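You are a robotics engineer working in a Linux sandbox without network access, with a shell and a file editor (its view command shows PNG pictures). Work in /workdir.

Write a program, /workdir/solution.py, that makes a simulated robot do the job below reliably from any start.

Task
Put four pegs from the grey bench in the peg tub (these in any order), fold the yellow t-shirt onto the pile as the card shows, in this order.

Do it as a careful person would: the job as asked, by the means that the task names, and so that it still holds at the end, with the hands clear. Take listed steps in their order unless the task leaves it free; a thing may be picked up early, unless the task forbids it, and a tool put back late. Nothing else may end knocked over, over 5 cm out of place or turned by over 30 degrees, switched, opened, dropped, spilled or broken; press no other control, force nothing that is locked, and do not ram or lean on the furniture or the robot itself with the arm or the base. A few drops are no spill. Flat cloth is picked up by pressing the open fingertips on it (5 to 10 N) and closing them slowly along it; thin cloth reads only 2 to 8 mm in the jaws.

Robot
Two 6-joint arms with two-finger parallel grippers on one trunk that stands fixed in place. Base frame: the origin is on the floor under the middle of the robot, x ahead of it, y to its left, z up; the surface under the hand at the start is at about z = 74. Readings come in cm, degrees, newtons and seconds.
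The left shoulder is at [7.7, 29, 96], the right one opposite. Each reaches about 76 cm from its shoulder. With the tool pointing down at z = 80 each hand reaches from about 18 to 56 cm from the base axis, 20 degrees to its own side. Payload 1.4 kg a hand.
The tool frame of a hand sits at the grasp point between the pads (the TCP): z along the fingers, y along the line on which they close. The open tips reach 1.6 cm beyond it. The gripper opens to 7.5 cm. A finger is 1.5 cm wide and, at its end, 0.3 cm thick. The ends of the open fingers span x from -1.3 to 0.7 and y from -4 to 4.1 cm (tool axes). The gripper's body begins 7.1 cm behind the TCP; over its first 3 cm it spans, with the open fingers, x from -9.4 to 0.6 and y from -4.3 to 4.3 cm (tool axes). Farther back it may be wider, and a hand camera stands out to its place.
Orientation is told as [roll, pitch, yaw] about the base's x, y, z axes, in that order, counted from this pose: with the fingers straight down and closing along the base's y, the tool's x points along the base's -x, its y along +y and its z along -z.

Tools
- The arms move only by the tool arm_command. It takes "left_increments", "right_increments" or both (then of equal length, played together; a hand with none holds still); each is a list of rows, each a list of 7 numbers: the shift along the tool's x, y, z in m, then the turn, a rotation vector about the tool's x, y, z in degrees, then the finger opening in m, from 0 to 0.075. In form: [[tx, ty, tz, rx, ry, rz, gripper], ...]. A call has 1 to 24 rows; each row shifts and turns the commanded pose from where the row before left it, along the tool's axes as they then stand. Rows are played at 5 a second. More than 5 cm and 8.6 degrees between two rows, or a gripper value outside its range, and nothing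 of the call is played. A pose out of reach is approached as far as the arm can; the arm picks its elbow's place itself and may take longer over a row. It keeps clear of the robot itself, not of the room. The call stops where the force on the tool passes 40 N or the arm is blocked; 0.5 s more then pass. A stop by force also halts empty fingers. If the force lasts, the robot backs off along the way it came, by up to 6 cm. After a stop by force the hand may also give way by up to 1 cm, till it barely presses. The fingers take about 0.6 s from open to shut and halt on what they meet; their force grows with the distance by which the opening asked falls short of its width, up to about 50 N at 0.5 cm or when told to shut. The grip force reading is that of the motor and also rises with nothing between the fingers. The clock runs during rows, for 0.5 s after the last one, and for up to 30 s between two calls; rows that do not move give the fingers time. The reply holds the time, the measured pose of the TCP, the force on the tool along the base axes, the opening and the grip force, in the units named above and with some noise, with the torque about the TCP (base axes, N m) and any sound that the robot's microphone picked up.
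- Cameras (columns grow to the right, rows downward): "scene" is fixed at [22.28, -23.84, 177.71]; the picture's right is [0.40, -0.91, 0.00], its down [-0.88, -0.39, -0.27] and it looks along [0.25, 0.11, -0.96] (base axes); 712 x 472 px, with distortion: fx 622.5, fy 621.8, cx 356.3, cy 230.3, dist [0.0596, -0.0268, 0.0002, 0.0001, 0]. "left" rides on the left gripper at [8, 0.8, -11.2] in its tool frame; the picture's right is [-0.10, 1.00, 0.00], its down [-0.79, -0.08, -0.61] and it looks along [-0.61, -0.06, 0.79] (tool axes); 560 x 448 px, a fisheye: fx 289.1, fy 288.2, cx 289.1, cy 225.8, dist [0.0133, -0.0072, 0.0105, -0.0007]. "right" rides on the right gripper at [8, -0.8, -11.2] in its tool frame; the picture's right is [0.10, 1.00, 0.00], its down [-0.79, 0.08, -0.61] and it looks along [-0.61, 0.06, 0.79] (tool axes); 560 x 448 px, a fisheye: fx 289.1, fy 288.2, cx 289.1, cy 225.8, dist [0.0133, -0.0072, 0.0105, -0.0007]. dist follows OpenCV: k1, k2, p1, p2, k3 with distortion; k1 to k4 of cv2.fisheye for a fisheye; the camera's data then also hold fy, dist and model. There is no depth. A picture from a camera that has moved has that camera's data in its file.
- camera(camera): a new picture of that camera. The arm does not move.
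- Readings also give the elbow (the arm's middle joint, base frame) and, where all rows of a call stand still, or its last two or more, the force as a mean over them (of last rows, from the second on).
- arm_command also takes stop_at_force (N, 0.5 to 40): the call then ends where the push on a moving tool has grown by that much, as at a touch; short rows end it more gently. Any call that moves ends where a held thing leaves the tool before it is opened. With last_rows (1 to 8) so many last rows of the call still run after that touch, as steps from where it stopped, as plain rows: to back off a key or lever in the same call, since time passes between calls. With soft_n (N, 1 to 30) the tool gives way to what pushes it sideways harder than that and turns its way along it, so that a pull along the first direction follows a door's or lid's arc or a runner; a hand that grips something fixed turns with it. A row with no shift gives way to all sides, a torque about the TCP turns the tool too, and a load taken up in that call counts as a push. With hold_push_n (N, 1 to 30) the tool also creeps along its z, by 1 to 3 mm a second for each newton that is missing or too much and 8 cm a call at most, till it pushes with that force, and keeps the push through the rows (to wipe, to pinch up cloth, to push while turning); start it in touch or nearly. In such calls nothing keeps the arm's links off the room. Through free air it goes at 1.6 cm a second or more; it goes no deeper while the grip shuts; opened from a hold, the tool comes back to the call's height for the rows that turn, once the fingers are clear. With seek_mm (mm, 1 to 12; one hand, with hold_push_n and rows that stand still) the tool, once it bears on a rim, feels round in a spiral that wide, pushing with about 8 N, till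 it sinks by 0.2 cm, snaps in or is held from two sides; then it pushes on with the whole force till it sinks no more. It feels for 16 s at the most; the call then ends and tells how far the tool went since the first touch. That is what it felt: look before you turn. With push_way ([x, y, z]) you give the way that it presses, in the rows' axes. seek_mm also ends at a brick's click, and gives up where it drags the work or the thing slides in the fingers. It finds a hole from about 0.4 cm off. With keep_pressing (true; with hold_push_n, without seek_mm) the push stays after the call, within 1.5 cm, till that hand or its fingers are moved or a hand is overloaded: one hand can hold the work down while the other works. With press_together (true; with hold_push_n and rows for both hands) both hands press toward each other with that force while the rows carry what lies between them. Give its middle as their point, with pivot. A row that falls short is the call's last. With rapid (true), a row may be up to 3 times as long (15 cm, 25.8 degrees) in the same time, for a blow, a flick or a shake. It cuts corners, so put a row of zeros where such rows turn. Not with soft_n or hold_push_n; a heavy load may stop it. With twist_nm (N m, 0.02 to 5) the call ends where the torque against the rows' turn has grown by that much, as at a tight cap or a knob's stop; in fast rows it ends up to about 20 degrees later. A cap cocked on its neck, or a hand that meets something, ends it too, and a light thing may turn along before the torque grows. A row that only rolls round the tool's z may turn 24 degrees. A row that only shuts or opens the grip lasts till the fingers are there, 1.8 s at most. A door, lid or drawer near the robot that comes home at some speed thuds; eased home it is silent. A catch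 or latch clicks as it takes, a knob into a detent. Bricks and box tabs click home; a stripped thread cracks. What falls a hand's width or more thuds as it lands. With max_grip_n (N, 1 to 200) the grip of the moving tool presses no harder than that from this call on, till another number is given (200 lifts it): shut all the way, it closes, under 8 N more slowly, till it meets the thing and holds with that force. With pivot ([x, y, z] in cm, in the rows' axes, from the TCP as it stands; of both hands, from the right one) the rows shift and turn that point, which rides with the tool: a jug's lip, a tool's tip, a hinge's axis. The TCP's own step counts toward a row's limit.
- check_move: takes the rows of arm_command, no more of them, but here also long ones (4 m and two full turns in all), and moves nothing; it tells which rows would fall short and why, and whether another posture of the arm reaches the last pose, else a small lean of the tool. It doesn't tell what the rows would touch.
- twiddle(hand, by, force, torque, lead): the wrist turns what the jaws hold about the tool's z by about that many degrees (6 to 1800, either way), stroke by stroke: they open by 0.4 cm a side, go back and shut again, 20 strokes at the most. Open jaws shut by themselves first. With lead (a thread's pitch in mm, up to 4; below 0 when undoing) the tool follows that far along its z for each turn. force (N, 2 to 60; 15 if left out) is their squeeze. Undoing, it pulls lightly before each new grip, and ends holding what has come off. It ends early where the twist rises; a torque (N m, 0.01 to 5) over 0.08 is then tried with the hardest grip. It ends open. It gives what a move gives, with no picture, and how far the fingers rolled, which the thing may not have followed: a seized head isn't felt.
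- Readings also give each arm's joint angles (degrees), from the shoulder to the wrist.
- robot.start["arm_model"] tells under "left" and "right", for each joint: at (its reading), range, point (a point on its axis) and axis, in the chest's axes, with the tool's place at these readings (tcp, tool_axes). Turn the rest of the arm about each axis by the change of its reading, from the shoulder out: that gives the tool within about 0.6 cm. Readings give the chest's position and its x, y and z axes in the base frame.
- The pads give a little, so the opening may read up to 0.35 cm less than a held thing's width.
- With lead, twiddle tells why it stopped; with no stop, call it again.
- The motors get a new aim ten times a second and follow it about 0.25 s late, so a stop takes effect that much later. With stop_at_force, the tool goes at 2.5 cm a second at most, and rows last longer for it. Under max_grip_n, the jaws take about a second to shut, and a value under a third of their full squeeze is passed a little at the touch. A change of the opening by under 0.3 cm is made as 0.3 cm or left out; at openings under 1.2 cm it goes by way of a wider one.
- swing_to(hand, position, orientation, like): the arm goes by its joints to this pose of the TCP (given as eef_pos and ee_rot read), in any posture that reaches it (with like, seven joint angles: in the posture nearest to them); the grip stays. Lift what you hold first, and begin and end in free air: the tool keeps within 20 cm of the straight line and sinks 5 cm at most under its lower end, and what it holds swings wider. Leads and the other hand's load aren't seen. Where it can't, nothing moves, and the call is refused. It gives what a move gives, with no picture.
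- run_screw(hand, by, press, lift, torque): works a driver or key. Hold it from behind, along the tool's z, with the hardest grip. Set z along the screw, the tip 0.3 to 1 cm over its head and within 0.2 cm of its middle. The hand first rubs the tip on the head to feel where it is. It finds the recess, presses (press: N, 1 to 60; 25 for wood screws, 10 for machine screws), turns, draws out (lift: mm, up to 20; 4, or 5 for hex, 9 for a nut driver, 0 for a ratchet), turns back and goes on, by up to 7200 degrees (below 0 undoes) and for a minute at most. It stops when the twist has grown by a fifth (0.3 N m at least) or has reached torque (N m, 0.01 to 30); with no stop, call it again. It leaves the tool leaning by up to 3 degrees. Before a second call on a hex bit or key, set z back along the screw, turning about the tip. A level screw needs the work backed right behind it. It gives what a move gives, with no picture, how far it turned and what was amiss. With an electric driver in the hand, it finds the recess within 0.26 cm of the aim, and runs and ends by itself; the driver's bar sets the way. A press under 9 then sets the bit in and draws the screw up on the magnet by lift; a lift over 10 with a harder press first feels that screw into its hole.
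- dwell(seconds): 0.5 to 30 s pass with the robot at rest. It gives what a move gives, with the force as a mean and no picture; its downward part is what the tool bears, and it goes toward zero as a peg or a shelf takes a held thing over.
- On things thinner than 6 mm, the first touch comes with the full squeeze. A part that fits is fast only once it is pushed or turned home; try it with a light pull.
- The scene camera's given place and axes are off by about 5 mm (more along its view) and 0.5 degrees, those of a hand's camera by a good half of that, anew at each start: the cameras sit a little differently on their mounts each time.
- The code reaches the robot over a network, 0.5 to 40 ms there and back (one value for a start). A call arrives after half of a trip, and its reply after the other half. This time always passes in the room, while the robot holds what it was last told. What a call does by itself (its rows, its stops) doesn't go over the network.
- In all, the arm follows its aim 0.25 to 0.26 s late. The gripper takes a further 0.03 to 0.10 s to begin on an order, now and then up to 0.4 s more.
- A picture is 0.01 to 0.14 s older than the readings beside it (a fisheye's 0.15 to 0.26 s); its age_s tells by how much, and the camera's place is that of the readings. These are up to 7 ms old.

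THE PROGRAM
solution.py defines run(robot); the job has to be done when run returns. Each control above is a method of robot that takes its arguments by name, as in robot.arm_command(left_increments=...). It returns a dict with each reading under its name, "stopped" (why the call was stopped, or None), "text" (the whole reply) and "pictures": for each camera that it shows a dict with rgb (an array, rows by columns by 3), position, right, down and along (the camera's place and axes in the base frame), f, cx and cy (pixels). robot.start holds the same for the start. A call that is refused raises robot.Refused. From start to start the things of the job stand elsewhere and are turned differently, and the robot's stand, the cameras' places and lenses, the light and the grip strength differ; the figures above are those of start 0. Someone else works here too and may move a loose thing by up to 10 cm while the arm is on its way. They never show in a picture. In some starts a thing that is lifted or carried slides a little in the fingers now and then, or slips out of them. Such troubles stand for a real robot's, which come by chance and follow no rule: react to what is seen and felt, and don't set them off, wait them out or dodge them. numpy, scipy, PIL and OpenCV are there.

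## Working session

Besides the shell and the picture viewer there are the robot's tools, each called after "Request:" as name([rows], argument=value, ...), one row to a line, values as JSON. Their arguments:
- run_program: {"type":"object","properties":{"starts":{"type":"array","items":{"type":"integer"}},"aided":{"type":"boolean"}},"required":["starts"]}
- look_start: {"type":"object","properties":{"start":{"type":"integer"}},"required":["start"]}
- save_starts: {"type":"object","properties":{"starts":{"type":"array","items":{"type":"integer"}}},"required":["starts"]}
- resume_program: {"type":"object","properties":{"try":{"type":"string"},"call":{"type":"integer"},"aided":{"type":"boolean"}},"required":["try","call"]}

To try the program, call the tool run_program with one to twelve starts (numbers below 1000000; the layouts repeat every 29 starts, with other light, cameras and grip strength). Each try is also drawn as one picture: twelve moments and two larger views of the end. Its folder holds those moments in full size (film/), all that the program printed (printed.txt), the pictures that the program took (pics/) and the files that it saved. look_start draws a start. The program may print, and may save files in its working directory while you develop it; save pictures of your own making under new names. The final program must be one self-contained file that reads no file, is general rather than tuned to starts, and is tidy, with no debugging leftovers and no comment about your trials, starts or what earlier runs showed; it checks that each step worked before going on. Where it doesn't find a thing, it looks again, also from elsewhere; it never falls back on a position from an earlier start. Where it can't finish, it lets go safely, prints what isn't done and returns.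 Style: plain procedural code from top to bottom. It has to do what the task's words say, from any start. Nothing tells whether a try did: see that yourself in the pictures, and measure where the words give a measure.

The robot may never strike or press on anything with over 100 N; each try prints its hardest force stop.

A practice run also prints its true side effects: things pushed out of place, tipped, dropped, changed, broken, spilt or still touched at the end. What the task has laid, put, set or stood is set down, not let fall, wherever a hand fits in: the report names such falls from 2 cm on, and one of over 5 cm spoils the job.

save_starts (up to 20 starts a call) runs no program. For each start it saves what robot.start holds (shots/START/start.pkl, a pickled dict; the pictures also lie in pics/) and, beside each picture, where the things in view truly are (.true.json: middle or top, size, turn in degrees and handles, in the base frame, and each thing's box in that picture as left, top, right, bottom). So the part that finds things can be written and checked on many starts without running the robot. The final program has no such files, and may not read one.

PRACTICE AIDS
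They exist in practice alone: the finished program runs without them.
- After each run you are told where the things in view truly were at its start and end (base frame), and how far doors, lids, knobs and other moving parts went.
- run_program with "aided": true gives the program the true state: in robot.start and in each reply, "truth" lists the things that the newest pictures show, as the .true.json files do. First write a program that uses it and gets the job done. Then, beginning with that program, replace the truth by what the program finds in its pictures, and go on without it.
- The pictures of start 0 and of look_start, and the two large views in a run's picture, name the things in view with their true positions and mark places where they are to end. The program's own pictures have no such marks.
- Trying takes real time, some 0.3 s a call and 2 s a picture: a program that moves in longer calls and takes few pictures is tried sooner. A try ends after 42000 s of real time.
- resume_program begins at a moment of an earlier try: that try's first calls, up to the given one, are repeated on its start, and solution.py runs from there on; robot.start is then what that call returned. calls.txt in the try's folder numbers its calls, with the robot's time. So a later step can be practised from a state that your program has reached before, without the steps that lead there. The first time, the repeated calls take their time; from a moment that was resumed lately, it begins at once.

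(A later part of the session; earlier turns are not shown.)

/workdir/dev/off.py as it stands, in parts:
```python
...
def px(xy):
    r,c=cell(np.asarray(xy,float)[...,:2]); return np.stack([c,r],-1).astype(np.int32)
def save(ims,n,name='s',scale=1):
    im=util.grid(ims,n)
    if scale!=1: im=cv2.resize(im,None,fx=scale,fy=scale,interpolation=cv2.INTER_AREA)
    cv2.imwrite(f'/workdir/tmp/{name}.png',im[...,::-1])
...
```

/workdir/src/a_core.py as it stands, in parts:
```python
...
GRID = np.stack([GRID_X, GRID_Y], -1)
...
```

```bash
cd /workdir; cat src/d_pegs.py dev/hooks.py dev/x2.py dev/mk.sh dev/off.py dev/tops.py dev/fake.py dev/ed.py
```

```text
# ---------------------------------------------------------------- the pegs and their tub

def drop_ways(hand, held, axes, yaw, count, shift=(0, 1.1)):
    """Postures over the tub and in it that lay the peg level, for grips with the TCP this far from under the peg."""
    facing = bearing(hand, state["tub"])
    spot = at(placed(vec(shift) * (1, (-1) ** count), state["tub"], facing)[0], BENCH + (1.7 if count else 0.8))
    spin = turned(UP * (facing - yaw)[..., None])
    tcp = spot + (spin @ held[..., None])[..., 0]
    return np.stack([solve(hand, tcp + height * UP, spin @ axes) for height in (5, 0)], -2)


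def plan_peg(hand, peg, angle, count):
    """The cost of the best grip on a peg, its postures over and at the peg, its opening, and the grip for drop_ways."""
    flip, twist, lean, side, shift = choices((0, 180), (0, 15, -15, 30, -30, 45, -45), np.arange(-48, 49, 4),
                                             (0, 10, -10, 20, -20), (0, 1.3, -1.3))
    yaw = angle + flip + twist
    axes = turned(at(unit(yaw), 0) * side[:, None]) @ tool(yaw, lean)
    pads = peg + shift[:, None] * unit(angle)
    opening = PEG_OPENING + 0.05 * abs(twist)
    tcp = at(pads - axes[:, :2, 2], BENCH + 0.3 + tip_drop(axes, opening))
    held = tcp - at(peg, BENCH)
    ways = np.concatenate([np.stack([solve(hand, tcp + height * UP, axes) for height in (4, 0)], 1),
                           drop_ways(hand, held, axes, yaw, count)], 1)
    on_cloth = np.max([depth(state["shirt"])[cell(pads + way * unit(yaw + 90))] for way in (-2, 2)], 0)
    cost = 0.6 * abs(twist) + 0.3 * abs(lean) + 1.2 * abs(side) + 6 * abs(shift) + 10 * np.clip(on_cloth + 1, 0, 2)
    cost += 15 * np.clip(0.5 - headroom(hand, ways).min(1), 0, None) + 0.5 * np.clip(45 - ways[..., 2], 0, None).max(1)
    best = np.nan_to_num(cost, nan=np.inf).argmin()
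    return np.nan_to_num(cost[best], nan=np.inf), ways[best, :2], opening[best], (held[best], axes[best], yaw[best])


def peg_near(place):
    """A finder for the peg that lies at a place."""
    def find(view):
        pegs = [peg for peg in find_pegs(view) if norm(peg[0] - place) < 3]
        return min(pegs, key=lambda peg: norm(peg[0] - place), default=None)
    return find


def stow_peg(peg, angle, count):
    """Take the peg that was seen here and lay it in the tub, which holds so many already."""
    hand = min(HANDS, key=lambda hand: plan_peg(hand, peg, angle, count)[0])
    peg, angle = seek(hand, peg_near(peg), peg, "a peg")
    cost, (over, down), opening, held = plan_peg(hand, peg, angle, count)
    log("peg", hand, peg, angle, cost, [t["centre"] for t in true("peg") if norm(t["centre"][:2] - peg) < 3])  #dev
    if cost > 150:
        raise Trouble("a peg is out of reach")
    travel(hand, over, opening=opening)
    move({hand: [down]}, step=2, rest=1)
    grip([hand], 0)
    log("took", width(hand), pose_of(hand, read_joints(hand))[0] - aim_point(hand))  #dev
    if not 1.0 < width(hand) < 2.5:
        raise Trouble("a peg was missed")
    move({hand: [over]})
    try:
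        state["tub"] = seek(hand, find_tub, state["tub"], "the tub")
        log("tub", state["tub"], width(hand), [t["centre"] for t in true("peg tub")])  #dev
        map_things()
        above, inside = drop_ways(hand, *held, count)
        if width(hand) < 1.0 or np.isnan([above, inside]).any():
            raise Trouble("a peg could not be brought to the tub")
        travel(hand, above)
    except Trouble:
        if width(hand) > 1.0:
            travel(hand, over)
            move({hand: [down]}, step=2)
        raise
    for shift in ((0, -1.1), (-1.2, 0), (1.2, 0), (0, 2.2), None):
        move({hand: [inside]}, step=2, rest=2)
        log("drop", lag(hand))  #dev
        if lag(hand)[2] < 1.2 or shift is None:
            break
        ways = drop_ways(hand, *held, count, shift)
        if not np.isnan(ways).any():
            move({hand: [above]}, {hand: ways[:1]})
            above, inside = ways
    grip([hand], width(hand) + 0.9, rest=1)
    move({hand: [above]}, step=3)


def loose_pegs(views):
    """The pegs that these pictures show on the bench, those seen most often first."""
    seen = [peg for view in views for peg in find_pegs(view) if state["free_of_tub"][cell(peg[0])] > -1]
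    pegs = []
    while seen:
        groups = [[other for other in seen if norm(other[0] - peg[0]) < 2.2] for peg in seen]
        best = max(range(len(seen)), key=lambda k: len(groups[k]))
        if len(groups[best]) > 1:
            pegs.append(seen[best])
        seen = [peg for peg in seen if norm(peg[0] - seen[best][0]) >= 2.2]
    return pegs


def stow_pegs(views):
    """Put the pegs in the tub, and look again till none is left on the bench."""
    count = 0
    for again in range(6):
        pegs = loose_pegs(views)
        log("pegs", count, *[peg[0] for peg in pegs])  #dev
        if count >= PEGS and not pegs:
            return
        count = min(count, max(PEGS - len(pegs), 0))
        for peg, angle in pegs:
            try:
                stow_peg(peg, angle, count)
                count += 1
            except Trouble as trouble:
                log("trouble", trouble)  #dev
                let_go()
        tub = state["tub"]
        views = sweep("left", (25, -10, -45)) + sweep("right", (50, 15, -20) if again % 2 else (35, 0))
        views += views_of(nearest_hand(tub), tub, ((100, 0, 0), (100, 60, 0)))
    raise Trouble("not all four pegs are in the tub")


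def plan_slide(hand, goal):
    """Postures that hold the tub by its rim on its way to this place: on the bench, just off it, and over it."""
    round_by, flip, side, lean = choices(np.arange(0, 360, 15), (90, -90), (0, 10, 20), np.arange(-48, 49, 6))
    axes = turned(at(unit(round_by + 90), 0) * side[:, None]) @ tool(round_by + flip, lean)
    rim = at((TUB_RADIUS - 0.3) * unit(round_by), BENCH + TUB_HEIGHT - 1.2) - 0.5 * axes[..., 2]
    tcp = at(np.linspace(state["tub"], goal, 5), 0) + rim[:, None]
    ways = np.stack([solve(hand, tcp + height * UP, axes[:, None]) for height in (0, 0.7, 5)], 1)
    able = ~np.isnan(ways).any((1, 2, 3))
    cost = (0.5 * abs(lean) + abs(side - 6) + np.clip(40 - ways[..., 2], 0, None).max((1, 2)))[able]
    cost[headroom(hand, ways[able]).min((1, 2)) < 0.3] = np.inf
    return ways[able][cost.argmin()] if np.isfinite(cost).any() else None


def slide_tub(goals, costs):
    """Take the tub by its rim to the cheapest of these places that it can go to."""
    room = np.minimum(state["free_of_tub"], -depth(state["shirt"]))[cell(np.linspace(state["tub"], goals, 12, axis=1))]
    clear = room.min(1) > min(room[0, 0], TUB_RADIUS + 1) - 1
    options = [(costs[k] + 0.1 * far, hand, goals[k]) for k in np.flatnonzero(clear) for hand in HANDS
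               for far in [max(norm(place - BASE[hand][:2]) for place in (goals[k], state["tub"]))] if far < 71]
    for _, hand, goal in sorted(options, key=lambda option: option[0])[:40]:
        if plan_slide(hand, goal) is not None:
            state["tub"] = seek(hand, find_tub, state["tub"], "the tub")
            ways = plan_slide(hand, goal)
            if ways is not None:
                break
    else:
        raise Trouble("the tub has no free way")
    down, carried, over = ways
    travel(hand, over[0], opening=3.2)
    move({hand: down[:1]}, step=2, rest=1)
    grip([hand], 0, rest=2, max_grip_n=20)
    log("rim", hand, width(hand), state["tub"], goal, down[0])  #dev
    try:
        move({hand: carried[:1]}, {hand: carried[1:]}, {hand: down[-1:]}, step=2.5, rest=1)
    finally:
        grip([hand], 2, rest=1, max_grip_n=200)
        rise([hand], 6)
    state["tub"] = seek(hand, find_tub, goal, "the tub")
    map_things()


def clear_tub_from(area):
    """Set the tub aside, away from the pile, if it stands near this area."""
    away = -depth(area)
    far = np.min([norm(GRID - BASE[hand][:2]) for hand in HANDS], 0)
    cost = 0.1 * norm(GRID - state["home"]) - 0.15 * norm(GRID - state["pile"][:2]) - np.minimum(away, 22)
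    cost += np.clip(far - 60, 0, None) + np.clip(28 - far, 0, None)
    goals = GRID[::12, ::12][state["free_of_tub"][::12, ::12] > TUB_RADIUS + 3]
    for _ in range(2):
        better = goals[cost[cell(goals)] < cost[cell(state["tub"])] - 3]
        if away[cell(state["tub"])] > TUB_RADIUS + 5 or not len(better):
            return
        try:
            slide_tub(better, cost[cell(better)])
        except Trouble as trouble:
            log("trouble", trouble)  #dev
            return


def put_tub_back():
    goals = np.vstack([state["home"], GRID[::8, ::8][state["free_of_tub"][::8, ::8] > TUB_RADIUS + 1]])
    for attempt in range(5):
        state["tub"] = seek(nearest_hand(state["tub"]), find_tub, state["tub"], "the tub")
        off = norm(state["tub"] - state["home"])
        if off < 2.5 + 0.5 * attempt:
            return
        better = goals[norm(goals - state["home"]) < off - 1]
        slide_tub(better, norm(better - state["home"]))
    raise Trouble("the tub is not back in its place")


import time, pickle, zlib, traceback
T0 = time.time()
CALLS = [0]
LIMIT = 4500


def log(*a):
    with open('log.txt', 'a') as f:
        print(f"{CALLS[0]}:{state['reply'].get('time', 0):.0f}/{time.time()-T0:.0f}", *[str(np.round(x, 1).tolist()).replace(', ', ',') if isinstance(x, (np.ndarray, np.floating, float)) else x for x in a], file=f)


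def true(name):
    return [t for t in state.get('truth') or state['reply'].get('truth') or [] if t['name'] == name]


def keep(colours):
    state['kept'] = n = state.get('kept', 0) + 1
    t = (true('yellow t-shirt') or [{}])[0]
    log('seen', n, 'area', int(state['shirt'].sum() * CELL ** 2), t.get('lies_open'), t.get('top_z'))
    with open(f'top{n:02d}.pkl', 'wb') as f:
        f.write(zlib.compress(pickle.dumps((np.clip(np.exp(colours) * 130, 0, 255).astype(np.uint8), state['shirt'], t, CALLS[0]))))


def checkpoint(name):
    log('checkpoint', name)
    with open(f'ck_{name}.pkl', 'wb') as f:
        f.write(zlib.compress(pickle.dumps({k: (v.astype(np.float16) if k == 'card' else v) for k, v in state.items() if k not in ('robot', 'reply', 'views', 'heights', 'free', 'free_of_tub', 'obstacles')})))


class Counted:
    def __init__(s, robot): s.r = robot; s.start = robot.start; s.Refused = robot.Refused
    def __getattr__(s, name):
        def call(**k):
            CALLS[0] += 1
            if time.time() - T0 > LIMIT: raise TimeoutError
            return getattr(s.r, name)(**k)
        return call


def run(robot):
    wake(Counted(robot))
    try:
        views = get_to_know()
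        state["home"] = state["tub"]
        log("tub", state["tub"], "pile", state["pile"], state["pile_top"])
        stow_pegs(views)
        state["spread"] = plan_spread()
        area = np.zeros(GRID_X.shape, np.uint8)
        rows, columns = cell(placed(np.array([[-2, 17], [LENGTH, 28], [LENGTH, -28], [-2, -17]]), *state["spread"]))
        clear_tub_from(cv2.fillPoly(area, [np.stack([columns, rows], 1)], 1) > 0)
        checkpoint("pegs")
        if STAGE > 0:
            spread_shirt()
            checkpoint("flat")
        else:
            put_tub_back()
    except Exception:
        log(traceback.format_exc())
    log("creep", *[c for c in state["creep"] if c > 0.025], len(state["creep"]))
    pickle.dump(state.get("views"), open("views.pkl", "wb"))
#!/bin/bash
# mk.sh [extra dev files...] : src/*.py + hooks + extras -> solution.py
cd /workdir; cat src/*.py dev/hooks.py $(for e in "$@"; do echo dev/$e.py; done) > solution.py; python3 -c "import ast;ast.parse(open('solution.py').read())"; date
"""offline access to src/*"""
import sys,glob,pickle,time,types; sys.path.insert(0,'/workdir/dev')
import util
for f in sorted(glob.glob('/workdir/src/*.py')): exec(compile(open(f).read(),f,'exec'))
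QUIET=[0]
def log(*a):
    if not QUIET[0]: print(*[np.round(x, 1).tolist() if isinstance(x, (np.ndarray, np.floating, float)) else x for x in a])
def boot(st): wake(types.SimpleNamespace(start=pickle.load(open(f'/workdir/shots/{st%29}/start.pkl','rb'))))
def views10(st):
    import an10
    boot(st); V,pegs=an10.load(st); out=[]
    for h,tag,cam,rj,aj,oj in V:
        if tag=='quick': continue
        place,frame=state['mount'][h]; axes=frame_of(cam)@frame.T
        out.append(dict(cam,hand=h,tag=tag,motors=solve(h,cam['position']-axes@place,axes,limited=False),hidden=SHUT_FINGERS,other=oj))
    return out,pegs
def show(colours): return np.clip(np.exp(colours)*130,0,255).astype(np.uint8)
def px(xy):
    r,c=cell(np.asarray(xy,float)[...,:2]); return np.stack([c,r],-1).astype(np.int32)
def save(ims,n,name='s',scale=1):
    im=util.grid(ims,n)
    if scale!=1: im=cv2.resize(im,None,fx=scale,fy=scale,interpolation=cv2.INTER_AREA)
    cv2.imwrite(f'/workdir/tmp/{name}.png',im[...,::-1])
import zlib,os,re
def load_run(run,st):
    """views of a run with pictures, state offsets set from log"""
    d=f'/workdir/runs/{run}_start{st}'; boot(st)
    V=pickle.load(open(d+'/views.pkl','rb')); F=sorted((f for f in glob.glob(d+'/pics/*.png') if not os.path.basename(f).startswith('000')),key=lambda f:int(os.path.basename(f).split('_')[0]))
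    assert len(V)==len(F),(len(V),len(F))
    import json
    for h in HANDS:
        p=json.load(open(d+f'/pics/000_{h}.json')); p={k:np.array(v) if isinstance(v,list) else v for k,v in p.items()}
    F=[f for v,f in zip(V,F) if v]; V=[v for v in V if v]
    for v,f in zip(V,F): v['rgb']=cv2.imread(f)[...,::-1].copy(); v['call']=int(os.path.basename(f).split('_')[0])-1
    m=re.search(r'(\d+):.*calibrated \d+ \S+ (\[.*?\]) (\[.*?\])',open(d+'/log.txt').read())
    if m:
        x=np.array(eval(m[2])).reshape(2,9)
        for h,e in zip(HANDS,x): state['offsets'][h],state['skew'][h]=e[:6],e[6:]
        state['pile_top']=eval(m[3])[2]; state['cal_call']=int(m[1])
    for h in HANDS:
        S=[v for v in V[:14] if v['hand']==h]
        if S: learn_tint(S)
    return V
"""tops.py run starts... : contact sheet of kept top views"""
from off import *
run=sys.argv[1]; rows=[]; N=int(os.environ.get('N',10)); S=float(os.environ.get('S',.5)); F=int(os.environ.get('F',0))
for st in sys.argv[2:]:
    ims=[]
    for f in sorted(glob.glob(f'runs/{run}_start{st}/top*.pkl'))[F:F+N]:
        im,m,t,call=pickle.loads(zlib.decompress(open(f,'rb').read())); im=im.copy()
        im[abs(depth(m))<.2]=(0,255,255)
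        if t.get('own_corners'):
            for c,p in zip('HHSSN',t['own_corners']+[t['neck']]): cv2.putText(im,c,tuple((px(p)+(-7,7)).tolist()),0,.75,(255,0,0),2)
        im=im[80:350,150:450].copy(); cv2.putText(im,f'{st}/{f[-6:-4]}:{call}',(2,22),0,.8,(255,255,255),2); ims.append(cv2.resize(im,None,fx=S,fy=S,interpolation=cv2.INTER_AREA))
    rows+=ims+[np.zeros((int(round(270*S)),int(300*S),3),np.uint8)]*(N-len(ims))
save(rows,N)
"""Dry run of solution.py against a kinematic stand-in with a painted bench, to catch coding errors."""
import sys,os,pickle,importlib.util,numpy as np,cv2
sys.path.insert(0,'/workdir/dev')
import util
from scipy.spatial.transform import Rotation as Rot
spec=importlib.util.spec_from_file_location('sol','/workdir/solution.py'); S=importlib.util.module_from_spec(spec); spec.loader.exec_module(S)
D=np.diag([-1.,1,-1]); G=S.GRID
HALF=[(0,15.5),(27,15.5),(26,19),(34,24),(41,15.5),(44,5),(42,0)]; TEE=np.array(HALF+[(a,-b) for a,b in HALF[-2::-1]],float)
def poly(im,P,col):
    r,c=S.cell(P); cv2.fillPoly(im,[np.stack([c,r],1)],col)
def rect(a,b): return np.array([[a,b],[a,-b],[-a,-b],[-a,b]])/2
class Fake:
    class Refused(Exception): pass
    def __init__(s,i):
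        s.start=pickle.load(open(f'/workdir/shots/{i}/start.pkl','rb')); T=util.truth(i); s.start['truth']=T; s.r=dict(s.start); s.t=0
        s.P={h:[np.array(s.r[h+'_eef_pos']),Rot.from_euler('xyz',s.r[h+'_ee_rot'],degrees=True).as_matrix()@D] for h in S.HANDS}
        s.mount={h:((s.start['pictures'][h]['position']-p)@R,R.T@S.frame_of(s.start['pictures'][h])) for h,(p,R) in s.P.items()}
        s.bench,s.card,s.pile,c=pickle.load(open(f'/workdir/tmp/map{i}.pkl','rb'))
        s.pegs=[[np.array(t['centre'][:2]),t['yaw']] for t in T if t['name']=='peg']; s.tub=np.array([t for t in T if t['name']=='peg tub'][0]['centre'][:2])
        s.shirt=S.placed(np.array([[10,2],[4,10],[-8,8],[-10,-5],[2,-11.]]),c,0); s.held={}; s.n=0; s.print=None
        p=s.start['pictures']['left']; u,v=np.meshgrid(np.arange(560),np.arange(448)); s.rays={}
        for h in S.HANDS:
            p=s.start['pictures'][h]; a=(u-p['cx'])/p['f']; b=(v-p['cy'])/p['fy']; d=np.hypot(a,b)+1e-9; t=d.copy()
            for _ in range(4): t=d/np.polyval([*p['dist'][::-1],1],t*t)
            s.rays[h]=np.stack([np.sin(t)*a/d,np.sin(t)*b/d,np.cos(t)],-1)
    def reply(s):
        for h,(p,R) in s.P.items():
            q=p.copy(); q[2]=max(q[2],(77.5 if S.norm(p[:2]-s.pile[0])<10 else 74)+S.tip_drop(R,3.5))
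            if len(s.held)==2:
                d=p-s.P[S.OTHER[h]][0]; q-=d/S.norm(d)*max(0,S.norm(d)-s.span)*0.4
            s.r[h+'_eef_pos']=list(map(float,q.round(2))); s.r[h+'_ee_rot']=list(map(float,Rot.from_matrix(R@D).as_euler('xyz',degrees=True)))
        s.r['time']=round(s.t,1); s.r['text']=''; s.r['stopped']=None; return dict(s.r)
    def arm_command(s,**k):
        let=[]
        for h in S.HANDS:
            rows=k.get(h+'_increments')
            if rows is None: continue
            assert 1<=len(rows)<=24; m=3 if k.get('rapid') else 1
            for r in rows:
                assert np.linalg.norm(r[:3])<=0.05*m and np.linalg.norm(r[3:6])<=8.6*m and 0<=r[6]<=0.075,r
                p,R=s.P[h]; s.P[h]=[p+R@np.array(r[:3])*100,R@Rot.from_rotvec(r[3:6],degrees=True).as_matrix()]
            p=s.P[h][0]; n=len(rows)
            if r[6]==0 and h not in s.held and p[2]<78.5 and s.r[h+'_width']>0:
                near=[k for k,g in enumerate(s.pegs) if S.norm(g[0]-p[:2])<3]
                if near: s.pegs.pop(near[0]); s.held[h]=('peg',1.6)
                elif S.norm(s.tub-p[:2])<7: s.held[h]=('tub',.3,s.tub-p[:2])
                else: s.held[h]=('cloth',.3); s.span=25 if s.n>=3 else 44
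            if r[6]>0 and h in s.held:
                what=s.held.pop(h)
                if what[0]=='tub': s.tub=p[:2]+what[2]
                if what[0]=='cloth': let.append(p[:2])
            s.r[h+'_width']=s.held[h][1] if h in s.held else r[6]*100
            if len(rows)>5: s.way=s.P[h][0][:2]-s.last if hasattr(s,'last') else np.array([1.,0]); s.last=s.P[h][0][:2]
        if let and s.n<9:
            s.n+=1; m=np.mean(let,0); a=S.heading(-s.way); s.print=None
            if len(let)==2: a=S.heading(let[0]-let[1])+90; a+=180*(S.unit(a)@s.way>0)
            s.shirt=S.placed({1:np.array([[-2,0],[20,6],[46,0],[20,-6.]]),2:np.array([[-2,23],[30,5],[-2,-23.]]),3:np.array([[-2,23],[4,15.5],[34,15.5],[34,-15.5],[4,-15.5],[-2,-23.]])}.get(s.n,TEE-(1.5,0)),m,a)
            if s.n==3 and int(sys.argv[1])%2: s.print=S.placed(rect(3,10)+(11,0),m,a)
            if s.n>3 and abs(S.unit(a)[0])<.5: s.shirt=S.placed(rect(22,31)+(9.5,0),m,a)
        s.t+=n*0.2+0.5; return s.reply()
    def camera(s,camera):
        h=camera; p,R=s.P[h]; pos=p+R@s.mount[h][0]; F=R@s.mount[h][1]; w=s.rays[h]@F.T; out=None
        for z in (74,75,76.2,77.5):
            im=np.zeros(G.shape[:2]+(3,),np.uint8)
            if z==74:
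                im[:]=(130,105,90); im[s.bench]=125; im[s.card>0]=215; poly(im,s.shirt,(190,150,50))
                if s.print is not None: poly(im,s.print,(70,90,150))
            if z==75:
                for c,a in s.pegs: poly(im,S.placed(rect(7.4,1.6),c,a),(190,155,120))
            if z==76.2: im[S.norm(G-s.tub)<5.6]=(160,35,30)
            if z==77.5: poly(im,S.placed(rect(22,18),*s.pile[:2]),(60,115,90)); poly(im,S.placed(rect(6,6)-(4,0),*s.pile[:2]),(200,200,200))
            P=pos+w*((z-pos[2])/np.minimum(w[...,2],-1e-3))[...,None]
            v=cv2.remap(im,((75-P[...,1])*4).astype(np.float32),((100-P[...,0])*4).astype(np.float32),cv2.INTER_NEAREST)
            out=v if out is None else np.where(v.any(-1)[...,None],v,out)
        return {'pictures':{h:dict(s.start['pictures'][h],rgb=out,position=pos,right=F[:,0],down=F[:,1],along=F[:,2])},'truth':s.start['truth']}
    def dwell(s,seconds): s.t+=seconds; return s.reply()
if __name__=='__main__':
    i=sys.argv[1]; os.makedirs(f'/workdir/tmp/f{i}',exist_ok=True); os.chdir(f'/workdir/tmp/f{i}'); open('log.txt','w')
    f=Fake(int(i)); S.run(f); print(i,round(f.t))
def sub(f,*pairs):
    f='/workdir/'+f; s=open(f).read()
    for a,b in pairs:
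        assert s.count(a)==1,(f,a,s.count(a)); s=s.replace(a,b)
    open(f,'w').write(s)
def cut(f,a,b,new):
    f='/workdir/'+f; s=open(f).read(); i=s.index(a); j=s.index(b,i+1) if b else len(s); open(f,'w').write(s[:i]+new+s[j:])
```

```bash
cd /workdir; for s in 12 8; do echo == $s; sed -n '/checkpoint pegs/,$p' runs/016_start$s/log.txt | grep -v -E ' (press|span|creep) ' | cut -c1-170; done
```

```text
== 12
470:462/517 checkpoint pegs
480:473/527 seen 1 area 299 0.2 80.5
480:473/527 hem 0
480:473/527 lay one right [60.1,-37.2] [44.0,18.8] -90.0 -0.6
483:480/575 shut 0.2
515:519/768 seen 2 area 350 0.2 80.0
515:519/768 hem 0
515:519/769 lay two 40 [30.2,-5.5] 5.0 5.8
520:535/959 shut 0.7 0.4
526:544/1101 lay two 31.4 [30.2,-5.5] 5.0 4.9
536:559/1208 seen 3 area 355 0.3 81.2
536:559/1208 hem 0
536:559/1209 lay two 40 [30.2,-5.5] 5.0 5.8
538:566/1213 STOP None ['left hand out of reach, approached as far as the arm can: row 4 (row 4: the arm would meet the other arm; short by 0.4 cm and 1.0 degrees)']
538:566/1213 trouble a move fell short
540:567/1214 STOP None ['left hand out of reach, approached as far as the arm can: row 1 (row 1: the arm would meet the other arm; short by 3.1 cm and 0.0 degrees)']
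565:599/1241 seen 4 area 324 0.3 81.2
565:599/1241 hem 0
565:599/1241 lay one right [31.9,-19.0] [44.0,18.8] -90.0 -0.6
568:608/1303 shut 0.6
594:638/1428 seen 5 area 528 0.4 77.6
594:638/1428 hem 0
594:638/1428 lay two 40 [30.2,-5.5] 5.0 5.8
600:650/1481 shut 0.3 0.3
606:660/1566 lay two 48.1 [30.2,-5.5] 5.0 6.1
636:703/1657 seen 6 area 826 0.6 77.3
636:703/1657 hem 0
636:703/1657 lay two 40 [30.2,-5.5] 5.0 5.8
641:715/1691 shut 0.3 0.5
645:723/1790 lay two 41.6 [30.2,-5.5] 5.0 5.6
674:770/1897 seen 7 area 766 0.6 78.6
674:770/1897 hem 2.200000047683716
674:770/1897 by hem False -0.5
679:784/1971 shut 0.5 0.4
729:852/2127 seen 8 area 1241 0.8 77.3
729:852/2127 hem 0
786:902/2174 seen 9 area 1241 0.8 77.3
786:902/2174 hem 0
786:902/2174 lay one left [64.7,20.6] [44.0,-25.2] 90.0 -0.5
792:916/2207 shut 0.3
830:966/2329 seen 10 area 493 0.4 81.1
830:966/2329 hem 0
830:966/2330 lay two 40 [30.2,-5.5] 5.0 5.8
834:981/2418 shut 0.7 0.4
839:989/2504 lay two 39.7 [30.2,-5.5] 5.0 5.8
860:1020/2592 seen 11 area 577 0.4 79.5
860:1020/2592 hem 0
860:1020/2592 lay two 40 [30.2,-5.5] 5.0 5.8
866:1033/2652 shut 0.2 0.2
872:1042/2731 lay two 39.6 [30.2,-5.5] 5.0 5.8
899:1076/2797 seen 12 area 408 0.3 78.7
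899:1076/2797 hem 0
899:1076/2797 lay two 40 [30.2,-5.5] 5.0 5.8
903:1090/2871 shut 0.8 0.4
908:1099/2967 lay two 42.0 [30.2,-5.5] 5.0 5.6
934:1128/3054 seen 13 area 332 0.3 79.3
934:1128/3054 hem 0
934:1128/3054 lay two 40 [30.2,-5.5] 5.0 5.8
939:1143/3185 shut 0.8 0.3
942:1150/3307 lay two 31.3 [30.2,-5.5] 5.0 4.9
945:1156/3389 Traceback (most recent call last):
  File "solution.py", line 1399, in run
    spread_shirt()
    ~~~~~~~~~~~~^^
  File "solution.py", line 1342, in spread_shirt
    raise Trouble("the shirt could not be spread")
<run_path>.Trouble: the shirt could not be spread

== 8
353:350/402 checkpoint pegs
366:363/413 seen 1 area 308 0.2 80.5
366:363/413 hem 0
366:363/413 lay one right [53.8,-26.0] [45.2,-28.5] 90.0 -0.6
369:373/508 shut 0.6
370:375/524 STOP stopped in row 4 (right hand): the held thing left the tool; the commanded pose is now the measured one []
370:375/524 trouble stopped in row 4 (right hand): the held thing left the tool; the commanded pose is now the measured one
376:382/530 seen 2 area 321 0.2 79.7
376:382/530 hem 0
376:382/530 lay one right [41.7,-13.3] [45.2,-28.5] 90.0 -0.6
379:392/622 shut 0.3
409:432/756 seen 3 area 413 0.3 79.0
409:432/757 hem 0
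409:432/757 lay two 40 [26.2,-4.2] 0.0 0.3
413:447/873 shut 0.3 0.6
416:453/956 lay two 32.1 [26.2,-4.2] 0.0 0.3
432:471/1044 seen 4 area 751 0.5 77.7
432:471/1045 hem 0
432:471/1045 lay two 40 [26.2,-4.2] 0.0 0.3
437:486/1153 shut 0.7 0.4
441:493/1237 lay two 43.0 [26.2,-4.2] 0.0 0.3
470:539/1322 seen 5 area 925 0.6 77.5
470:539/1322 hem 2.9000000953674316
470:539/1322 by hem False 5.1
475:549/1359 shut 0.2 0.2
512:601/1521 seen 6 area 1321 0.9 77.0
512:601/1521 hem 2.700000047683716
541:636/1551 seen 7 area 1323 0.9 77.0
541:636/1551 hem 2.5999999046325684
541:636/1551 by hem True -178.6
541:636/1551 turn hem [42.0,0.2] -80.0 [11.8,2.1,0.0] 0.7
546:652/1628 shut 0.4 0.4
586:701/1750 seen 8 area 673 0.5 80.5
590:715/1862 shut 0.8 0.2
637:769/1999 seen 9 area 1094 0.7 77.6
637:769/1999 hem 0
661:806/2029 seen 10 area 1084 0.7 77.6
661:806/2029 hem 0
662:810/2032 lay one left [40.0,24.0] [40.0,30.0] -90.0 -0.7
665:816/2081 shut 0.5
689:852/2233 seen 11 area 650 0.4 79.1
689:852/2233 hem 0
689:852/2233 lay two 40 [26.2,-4.2] 0.0 0.3
694:866/2303 shut 0.5 0.3
698:873/2392 lay two 38.5 [26.2,-4.2] 0.0 0.3
718:904/2527 seen 12 area 529 0.4 78.7
718:904/2527 hem 0
718:904/2527 lay two 40 [26.2,-4.2] 0.0 0.3
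722:918/2598 shut 0.3 0.8
725:925/2669 lay two 24.8 [26.2,-4.2] 0.0 0.3
757:964/2750 seen 13 area 710 0.5 78.6
757:964/2750 hem 0
757:964/2750 lay two 40 [26.2,-4.2] 0.0 0.3
761:978/2823 shut 0.6 0.2
762:980/2834 STOP None ['left hand out of reach, approached as far as the arm can: row 4 (row 4: the arm would meet the other arm; short by 3.1 cm and 6.0 degrees)']
762:980/2834 trouble a move fell short
763:981/2841 STOP None ['left hand out of reach, approached as far as the arm can: row 2 (row 2: the arm would meet the other arm; short by 2.6 cm and 6.0 degrees)']
764:982/2849 STOP None ['right hand out of reach, approached as far as the arm can: row 3 (row 3: the arm would meet the other arm; short by 3.4 cm and 2.0 degrees)']
765:983/2855 STOP None ['left hand out of reach, approached as far as the arm can: row 1 (row 1: the arm would meet the other arm; short by 3.2 cm and 0.0 degrees)']
765:983/2855 Traceback (most recent call last):
  File "solution.py", line 1399, in run
    spread_shirt()
    ~~~~~~~~~~~~^^
  File "solution.py", line 1319, in spread_shirt
    colours = see_shirt()
  File "solution.py", line 940, in see_shirt
    views += itertools.islice(views_of(hand or nearest_hand(target), target, stands), 1)
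  File "solution.py", line 687, in views_of
    park(OTHER[hand])
    ~~~~^^^^^^^^^^^^^
  File "solution.py", line 374, in park
    travel(hand, goal)
    ~~~~~~^^^^^^^^^^^^
  File "solution.py", line 358, in travel
    move(*(legs or [{hand: [goal]}]), opening=opening, rest=rest)
    ~~~~^^^^^^^^^^^^^^^^^^^^^^^^^^^^^^^^^^^^^^^^^^^^^^^^^^^^^^^^^
  File "solution.py", line 320, in move
    raise Trouble(state["reply"]["stopped"] or "a move fell short")
<run_path>.Trouble: a move fell short
```

```bash
cd /workdir; python3 - <<'E'
import sys; sys.path.insert(0,'dev')
from off import *
ims=[]
for st,n in ((12,7),(12,8),(12,9),(8,5),(8,6),(8,9),(2,3),(2,4),(2,5),(0,4),(28,8),(28,7)):
    im,m,t,call=pickle.loads(zlib.decompress(open(f'runs/016_start{st}/top{n:02d}.pkl','rb').read())); im=im.copy()
    if t.get('own_corners'):
        for c,p in zip('HHSSN',t['own_corners']+[t['neck']]): cv2.circle(im,tuple(px(p).tolist()),3,(255,0,0),-1)
    c=px(GRID[m].mean(0)); im=im[max(c[1]-125,0):c[1]+125,c[0]-125:c[0]+125].copy(); im=cv2.resize(im,(375,375),interpolation=cv2.INTER_CUBIC)
    cv2.putText(im,f'{st}/{n}',(2,22),0,.7,(255,255,255),2); ims.append(im)
    print(st,n,{k:t[k] for k in t if k not in('box','name')})
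save(ims,4)
E
```

```text
12 7 {'centre': [37.8, -5.5, 75.1], 'corners': [[53.6, -22.0, 75.3], [56.0, 7.3, 74.5], [26.1, 15.6, 74.8], [32.0, -28.3, 75.0]], 'top_z': 78.6, 'own_corners': [[56.0, 7.3, 74.5], [53.5, -21.7, 74.2], [31.9, -27.4, 74.4], [27.1, 14.8, 74.1]], 'lies_open': 0.56, 'neck': [37.9, -6.1, 74.6]}
12 8 {'centre': [45.1, 9.3, 74.6], 'corners': [[68.5, 21.0, 74.4], [32.3, 26.2, 74.3], [29.9, -8.4, 75.1], [66.5, -5.8, 74.7]], 'top_z': 77.3, 'own_corners': [[68.5, 21.0, 74.4], [66.5, -5.8, 74.7], [36.9, -8.9, 74.1], [40.2, 24.6, 74.1]], 'lies_open': 0.85, 'neck': [25.4, 9.9, 73.9]}
12 9 {'centre': [45.1, 9.3, 74.6], 'corners': [[68.5, 21.0, 74.4], [32.3, 26.2, 74.3], [29.9, -8.4, 75.1], [66.5, -5.8, 74.7]], 'top_z': 77.3, 'own_corners': [[68.5, 21.0, 74.4], [66.5, -5.8, 74.7], [36.9, -8.9, 74.1], [40.2, 24.6, 74.1]], 'lies_open': 0.85, 'neck': [25.4, 9.9, 73.9]}
8 5 {'centre': [35.6, -3.4, 74.8], 'corners': [[55.6, -17.3, 75.2], [53.2, 13.6, 74.2], [26.6, 19.2, 74.6], [25.7, -27.0, 74.2]], 'top_z': 77.5, 'own_corners': [[55.2, -17.5, 74.3], [53.2, 13.6, 74.2], [25.9, 18.3, 74.1], [26.9, -27.1, 74.2]], 'lies_open': 0.64, 'neck': [35.5, -3.6, 74.6]}
8 6 {'centre': [44.2, 6.4, 74.5], 'corners': [[66.9, -8.5, 75.3], [66.1, 22.3, 74.2], [29.2, 23.7, 75.2], [30.4, -11.3, 74.7]], 'top_z': 77.0, 'own_corners': [[67.0, -8.2, 74.2], [66.1, 22.3, 74.2], [35.6, 20.7, 74.1], [36.4, -8.6, 74.1]], 'lies_open': 0.89, 'neck': [24.3, 6.7, 74.2]}
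8 9 {'centre': [48.9, 9.7, 74.8], 'corners': [[68.5, -3.0, 74.9], [65.2, 23.3, 75.1], [37.9, 26.5, 75.4], [33.9, -5.5, 75.4]], 'top_z': 77.6, 'own_corners': [[61.8, 18.4, 75.1], [64.3, -1.8, 76.1], [39.5, -4.6, 74.1], [38.1, 25.8, 74.4]], 'lies_open': 0.74, 'neck': [29.5, 12.9, 74.5]}
2 3 {'centre': [36.2, -14.5, 75.1], 'corners': [[51.2, 1.9, 75.0], [29.4, -0.3, 75.3], [24.8, -36.5, 74.6], [51.1, -28.6, 75.3]], 'top_z': 78.9, 'own_corners': [[48.9, -27.8, 74.2], [50.7, 1.2, 74.2], [36.5, -4.4, 76.4], [25.8, -36.9, 75.0]], 'lies_open': 0.53, 'neck': [36.8, -13.7, 75.8]}
2 4 {'centre': [48.2, 2.8, 75.3], 'corners': [[67.9, -7.9, 75.1], [66.9, 18.6, 74.6], [33.3, 20.6, 76.1], [38.3, -17.5, 74.9]], 'top_z': 79.2, 'own_corners': [[64.2, -8.2, 74.2], [65.2, 17.7, 74.2], [36.0, 20.3, 74.1], [40.1, -12.2, 74.1]], 'lies_open': 0.8, 'neck': [29.3, -1.2, 74.2]}
2 5 {'centre': [48.2, 2.8, 75.3], 'corners': [[67.9, -7.9, 75.1], [66.9, 18.6, 74.6], [33.3, 20.6, 76.1], [38.3, -17.5, 74.9]], 'top_z': 79.2, 'own_corners': [[64.2, -8.2, 74.2], [65.2, 17.7, 74.2], [36.0, 20.3, 74.1], [40.1, -12.2, 74.1]], 'lies_open': 0.8, 'neck': [29.3, -1.2, 74.2]}
0 4 {'centre': [44.1, -1.3, 74.8], 'corners': [[64.8, -9.7, 75.6], [53.9, 19.4, 74.8], [28.0, 18.2, 75.0], [26.7, -14.5, 75.0]], 'top_z': 78.5, 'own_corners': [[32.0, 16.7, 75.8], [51.8, 18.8, 74.2], [63.8, -7.2, 74.1], [27.1, -14.3, 74.5]], 'lies_open': 0.7, 'neck': [50.3, -17.2, 74.2]}
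28 8 {'centre': [38.7, 6.2, 74.3], 'corners': [[56.1, -7.7, 74.2], [58.1, 21.0, 75.1], [31.0, 28.2, 76.5], [30.2, -18.2, 71.0]], 'top_z': 77.8, 'own_corners': [[57.8, 19.2, 74.2], [56.2, -7.2, 75.2], [31.3, -17.8, 72.1], [33.4, 28.0, 74.9]], 'lies_open': 0.64, 'neck': [40.2, 5.4, 74.6]}
28 7 {'centre': [43.6, 4.5, 74.9], 'corners': [[68.5, -2.5, 74.2], [57.6, 17.9, 74.9], [32.1, 23.4, 75.0], [31.2, -10.4, 74.1]], 'top_z': 78.8, 'own_corners': [[34.5, -9.8, 74.2], [36.1, -8.9, 74.2], [68.6, -1.3, 74.2], [35.3, 23.3, 75.4]], 'lies_open': 0.62, 'neck': [53.4, 19.8, 74.2]}
```

View /workdir/tmp/s.png

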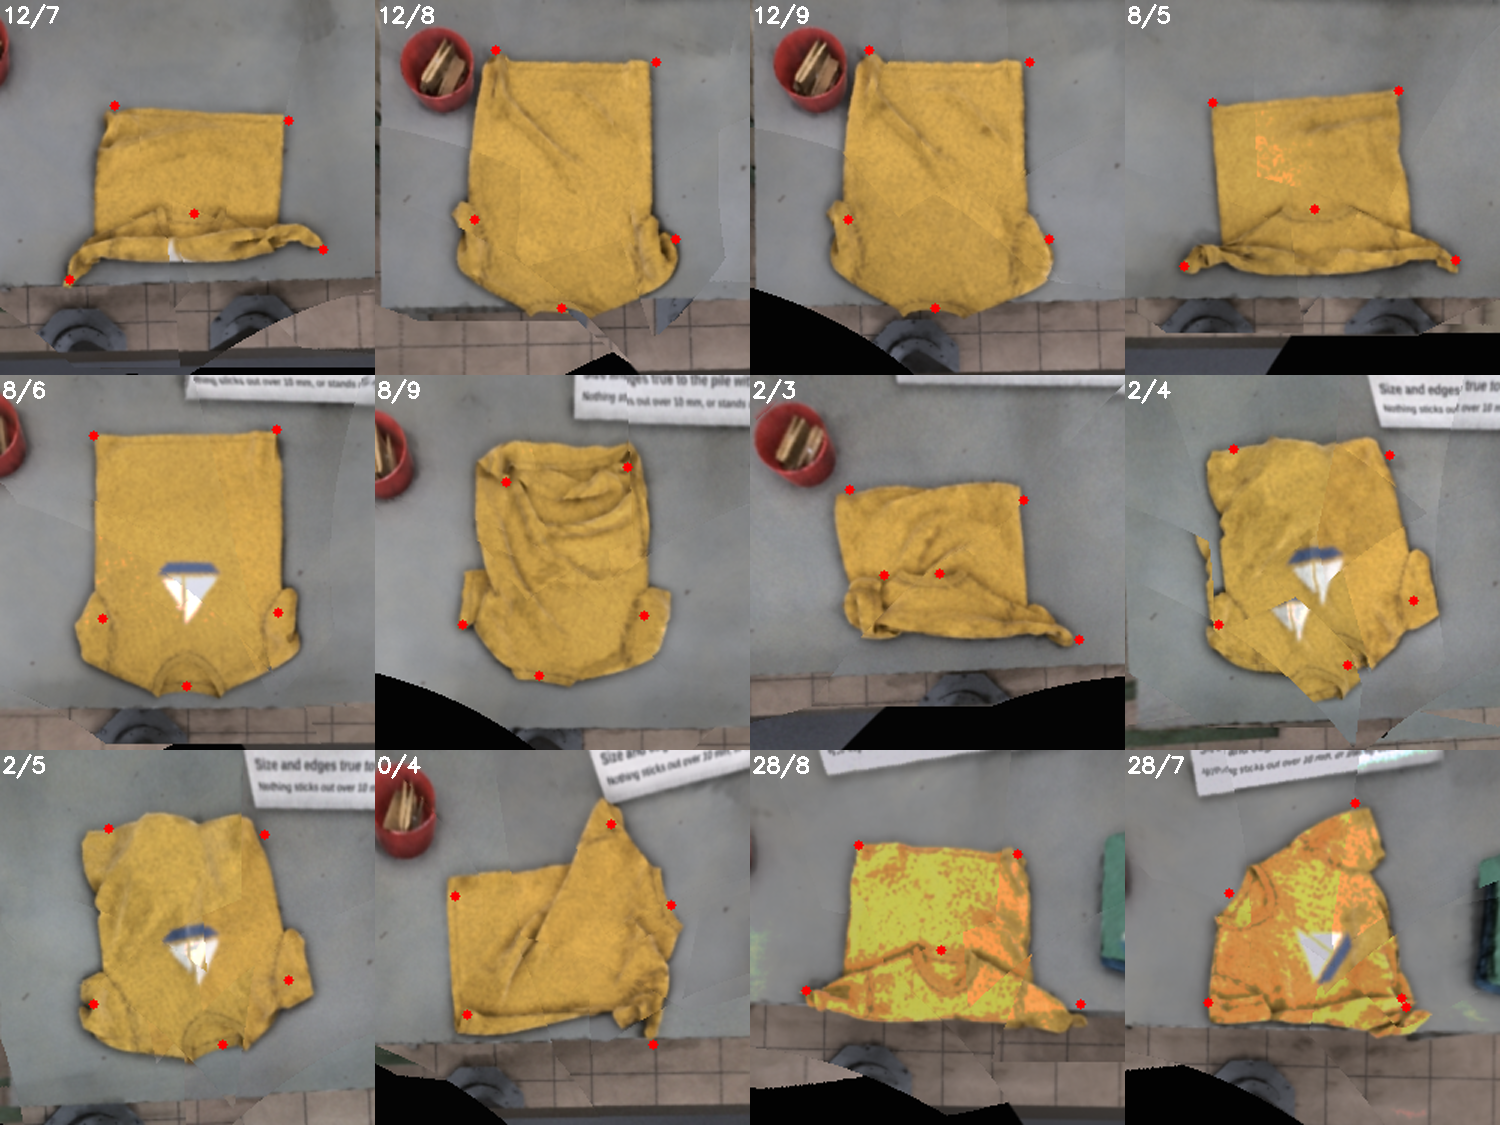

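```bash
cd /workdir; grep -n -E 'calibrated|rim|trouble|STOP|hem|lay|seen' runs/016_start2/log.txt | cut -c1-210 | head -60; cat dev/x3.py dev/x4.py; head -3 runs/016_start2/calls.txt | cut -c1-300; ls runs/016_start2 | head -30
```

```text
1:206:173/214 calibrated 27 0.2 [4.4,3.5,-1.6,7.5,1.7,0.5,-0.3,0.1,0.0,1.6,1.2,0.0,-0.4,-0.9,1.7,-0.3,-0.1,-0.0] [44.2,-60.3,77.3]
29:358:357/419 rim left 0.0 [56.1,9.2] [64.0,27.0] [-18.4,49.2,82.5,38.3,89.4,-93.3]
30:362:365/425 STOP stopped in row 12 (left hand): the force on the tool passed its limit at 40 N (the readings are from after the stop); the commanded pose is now the measured one []
31:362:365/425 trouble stopped in row 12 (left hand): the force on the tool passed its limit at 40 N (the readings are from after the stop); the commanded pose is now the measured one
33:375:377/437 seen 1 area 304 0.2 80.5
34:375:377/437 hem 0
35:375:377/437 lay one right [57.6,-30.8] [37.0,12.2] -90.0 -0.4
38:397:416/655 seen 2 area 342 0.2 79.5
39:397:416/655 hem 0
40:397:416/655 lay two 40 [61.2,-20.5] 180.0 5.5
51:409:438/858 lay two 35.5 [25.8,-15.8] 0.0 6.2
52:428:461/995 seen 3 area 752 0.5 78.9
53:428:461/995 hem 2.0
54:428:461/995 by hem False 2.4
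64:481:539/1249 seen 4 area 1225 0.8 79.2
65:481:539/1249 hem 1.0
66:518:590/1291 seen 5 area 1191 0.8 79.2
67:518:590/1291 hem 0
68:518:590/1291 lay one left [62.2,19.4] [38.0,-22.8] 90.0 -0.3
76:530:610/1388 STOP stopped in row 2 (left hand): the force on the tool passed its limit at 40 N (the readings are from after the stop); the commanded pose is now the measured one []
77:530:610/1388 trouble stopped in row 2 (left hand): the force on the tool passed its limit at 40 N (the readings are from after the stop); the commanded pose is now the measured one
78:532:612/1390 STOP stopped in row 2 (left hand): the force on the tool passed its limit at 40 N (the readings are from after the stop); the commanded pose is now the measured one []
79:578:664/1437 seen 6 area 1162 0.8 79.4
80:578:664/1437 hem 0
81:578:664/1437 lay one left [29.3,3.5] [38.0,-22.8] 90.0 -0.3
85:615:718/1644 seen 7 area 558 0.4 79.3
86:615:718/1645 hem 0
87:615:718/1645 lay two 40 [61.2,-20.5] 180.0 5.5
100:631:748/1864 lay two 38.4 [61.2,-20.5] 180.0 5.6
101:634:754/1924 STOP stopped in row 2 (left hand): the force on the tool passed its limit at 40 N (the readings are from after the stop); the commanded pose is now the measured one []
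102:634:754/1924 trouble stopped in row 2 (left hand): the force on the tool passed its limit at 40 N (the readings are from after the stop); the commanded pose is now the measured one
103:636:757/1926 STOP stopped in row 2 (left hand): the force on the tool passed its limit at 86 N (the readings are from after the stop); the commanded pose is now the measured one []
104:686:800/1964 seen 8 area 614 0.4 78.8
105:686:800/1964 hem 0
106:686:800/1964 lay one right [46.1,-33.6] [37.0,12.2] -90.0 -0.4
109:710:842/2141 seen 9 area 422 0.3 79.3
110:710:842/2141 hem 0
111:710:842/2141 lay two 40 [61.2,-20.5] 180.0 5.5
119:719:862/2335 lay two 36.3 [25.8,-15.8] 0.0 6.2
120:729:880/2438 seen 10 area 343 0.3 78.3
121:729:880/2438 hem 0
122:729:880/2439 lay two 40 [61.2,-20.5] 180.0 5.5
123:731:887/2443 STOP None ['left hand out of reach, approached as far as the arm can: row 6 (row 6: the arm would meet the other arm; short by 1.6 cm and 3.0 degrees)']
124:731:887/2443 trouble a move fell short
125:745:902/2456 seen 11 area 341 0.3 78.3
126:745:902/2456 hem 0
127:745:902/2456 lay one left [26.6,-12.0] [38.0,-22.8] 90.0 -0.3
131:772:946/2681 seen 12 area 461 0.3 79.8
132:772:946/2681 hem 0
133:772:946/2681 lay two 40 [61.2,-20.5] 180.0 5.5
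134:775:954/2687 STOP stopped in row 4 (left hand): the arm was blocked (arm near the other arm); the commanded pose is now the measured one ['right hand out of reach, approached as far as the arm can: row 4 (r
135:775:954/2687 trouble stopped in row 4 (left hand): the arm was blocked (arm near the other arm); the commanded pose is now the measured one
136:777:956/2688 STOP None ['left hand out of reach, approached as far as the arm can: row 1 (row 1: the arm would meet the other arm; short by 0.5 cm and 0.0 degrees)']
137:778:956/2688 STOP None ['left hand out of reach, approached as far as the arm can: row 1 (row 1: the arm would meet the other arm; short by 1.5 cm and 0.0 degrees)']


def run(robot):
    wake(Counted(robot)); rng = np.random.default_rng(0)
    T = true('peg'); mid = np.mean([t['centre'][:2] for t in T], 0)
    try:
      for hand in HANDS:
        park(OTHER[hand]); sweep(hand, (bearing(hand, mid),)); n = 0
        for trial in range(400):
            facing = bearing(hand, mid); tilt = rng.uniform(-15, 48); roll = rng.choice([0, 0, 0, 0, 0, 45, -45, 85, -85]); z = rng.uniform(86, 102)
            axes = tool(facing + roll, tilt, facing)
            sight, place = axes @ vec(-0.22, rng.uniform(-.15, .15), 0.97), axes @ state["mount"][hand][0]
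            q = solve(hand, at(mid, BENCH) - sight * (BENCH - z - place[2]) / sight[2] - place, axes)
            if not leeway(hand, q) > 1: continue
            for rep in range(3):
                p = q + rng.choice([-1, 1], 6) * rng.uniform(2, 7, 6)
                if not (leeway(hand, p) > 0 and not np.isnan(solve(hand, *pose_of(hand, p))).any()): continue
                travel(hand, p, opening=0, rest=1); move({hand: [q]}, rest=3, step=rng.choice([2, 4.6]))
                snapshot(hand); state['views'][-1].update(aim=aim_joints(hand), prev=p, reply={k: v for k, v in state['reply'].items() if k.startswith(hand)}); n += 1
            if n > 66: break
    except Exception:
        log(traceback.format_exc())
    pickle.dump(state.get("views"), open("views.pkl", "wb"))


def run(robot):
    print(time.time())
1 2.2 s arm_command
2 4.9 s arm_command
3 4.9 s camera
calls.txt
ck_pegs.pkl
film
film.png
log.txt
pics
printed.txt
solution.py
top01.pkl
top02.pkl
top03.pkl
top04.pkl
top05.pkl
top06.pkl
top07.pkl
top08.pkl
top09.pkl
top10.pkl
top11.pkl
top12.pkl
views.pkl
```

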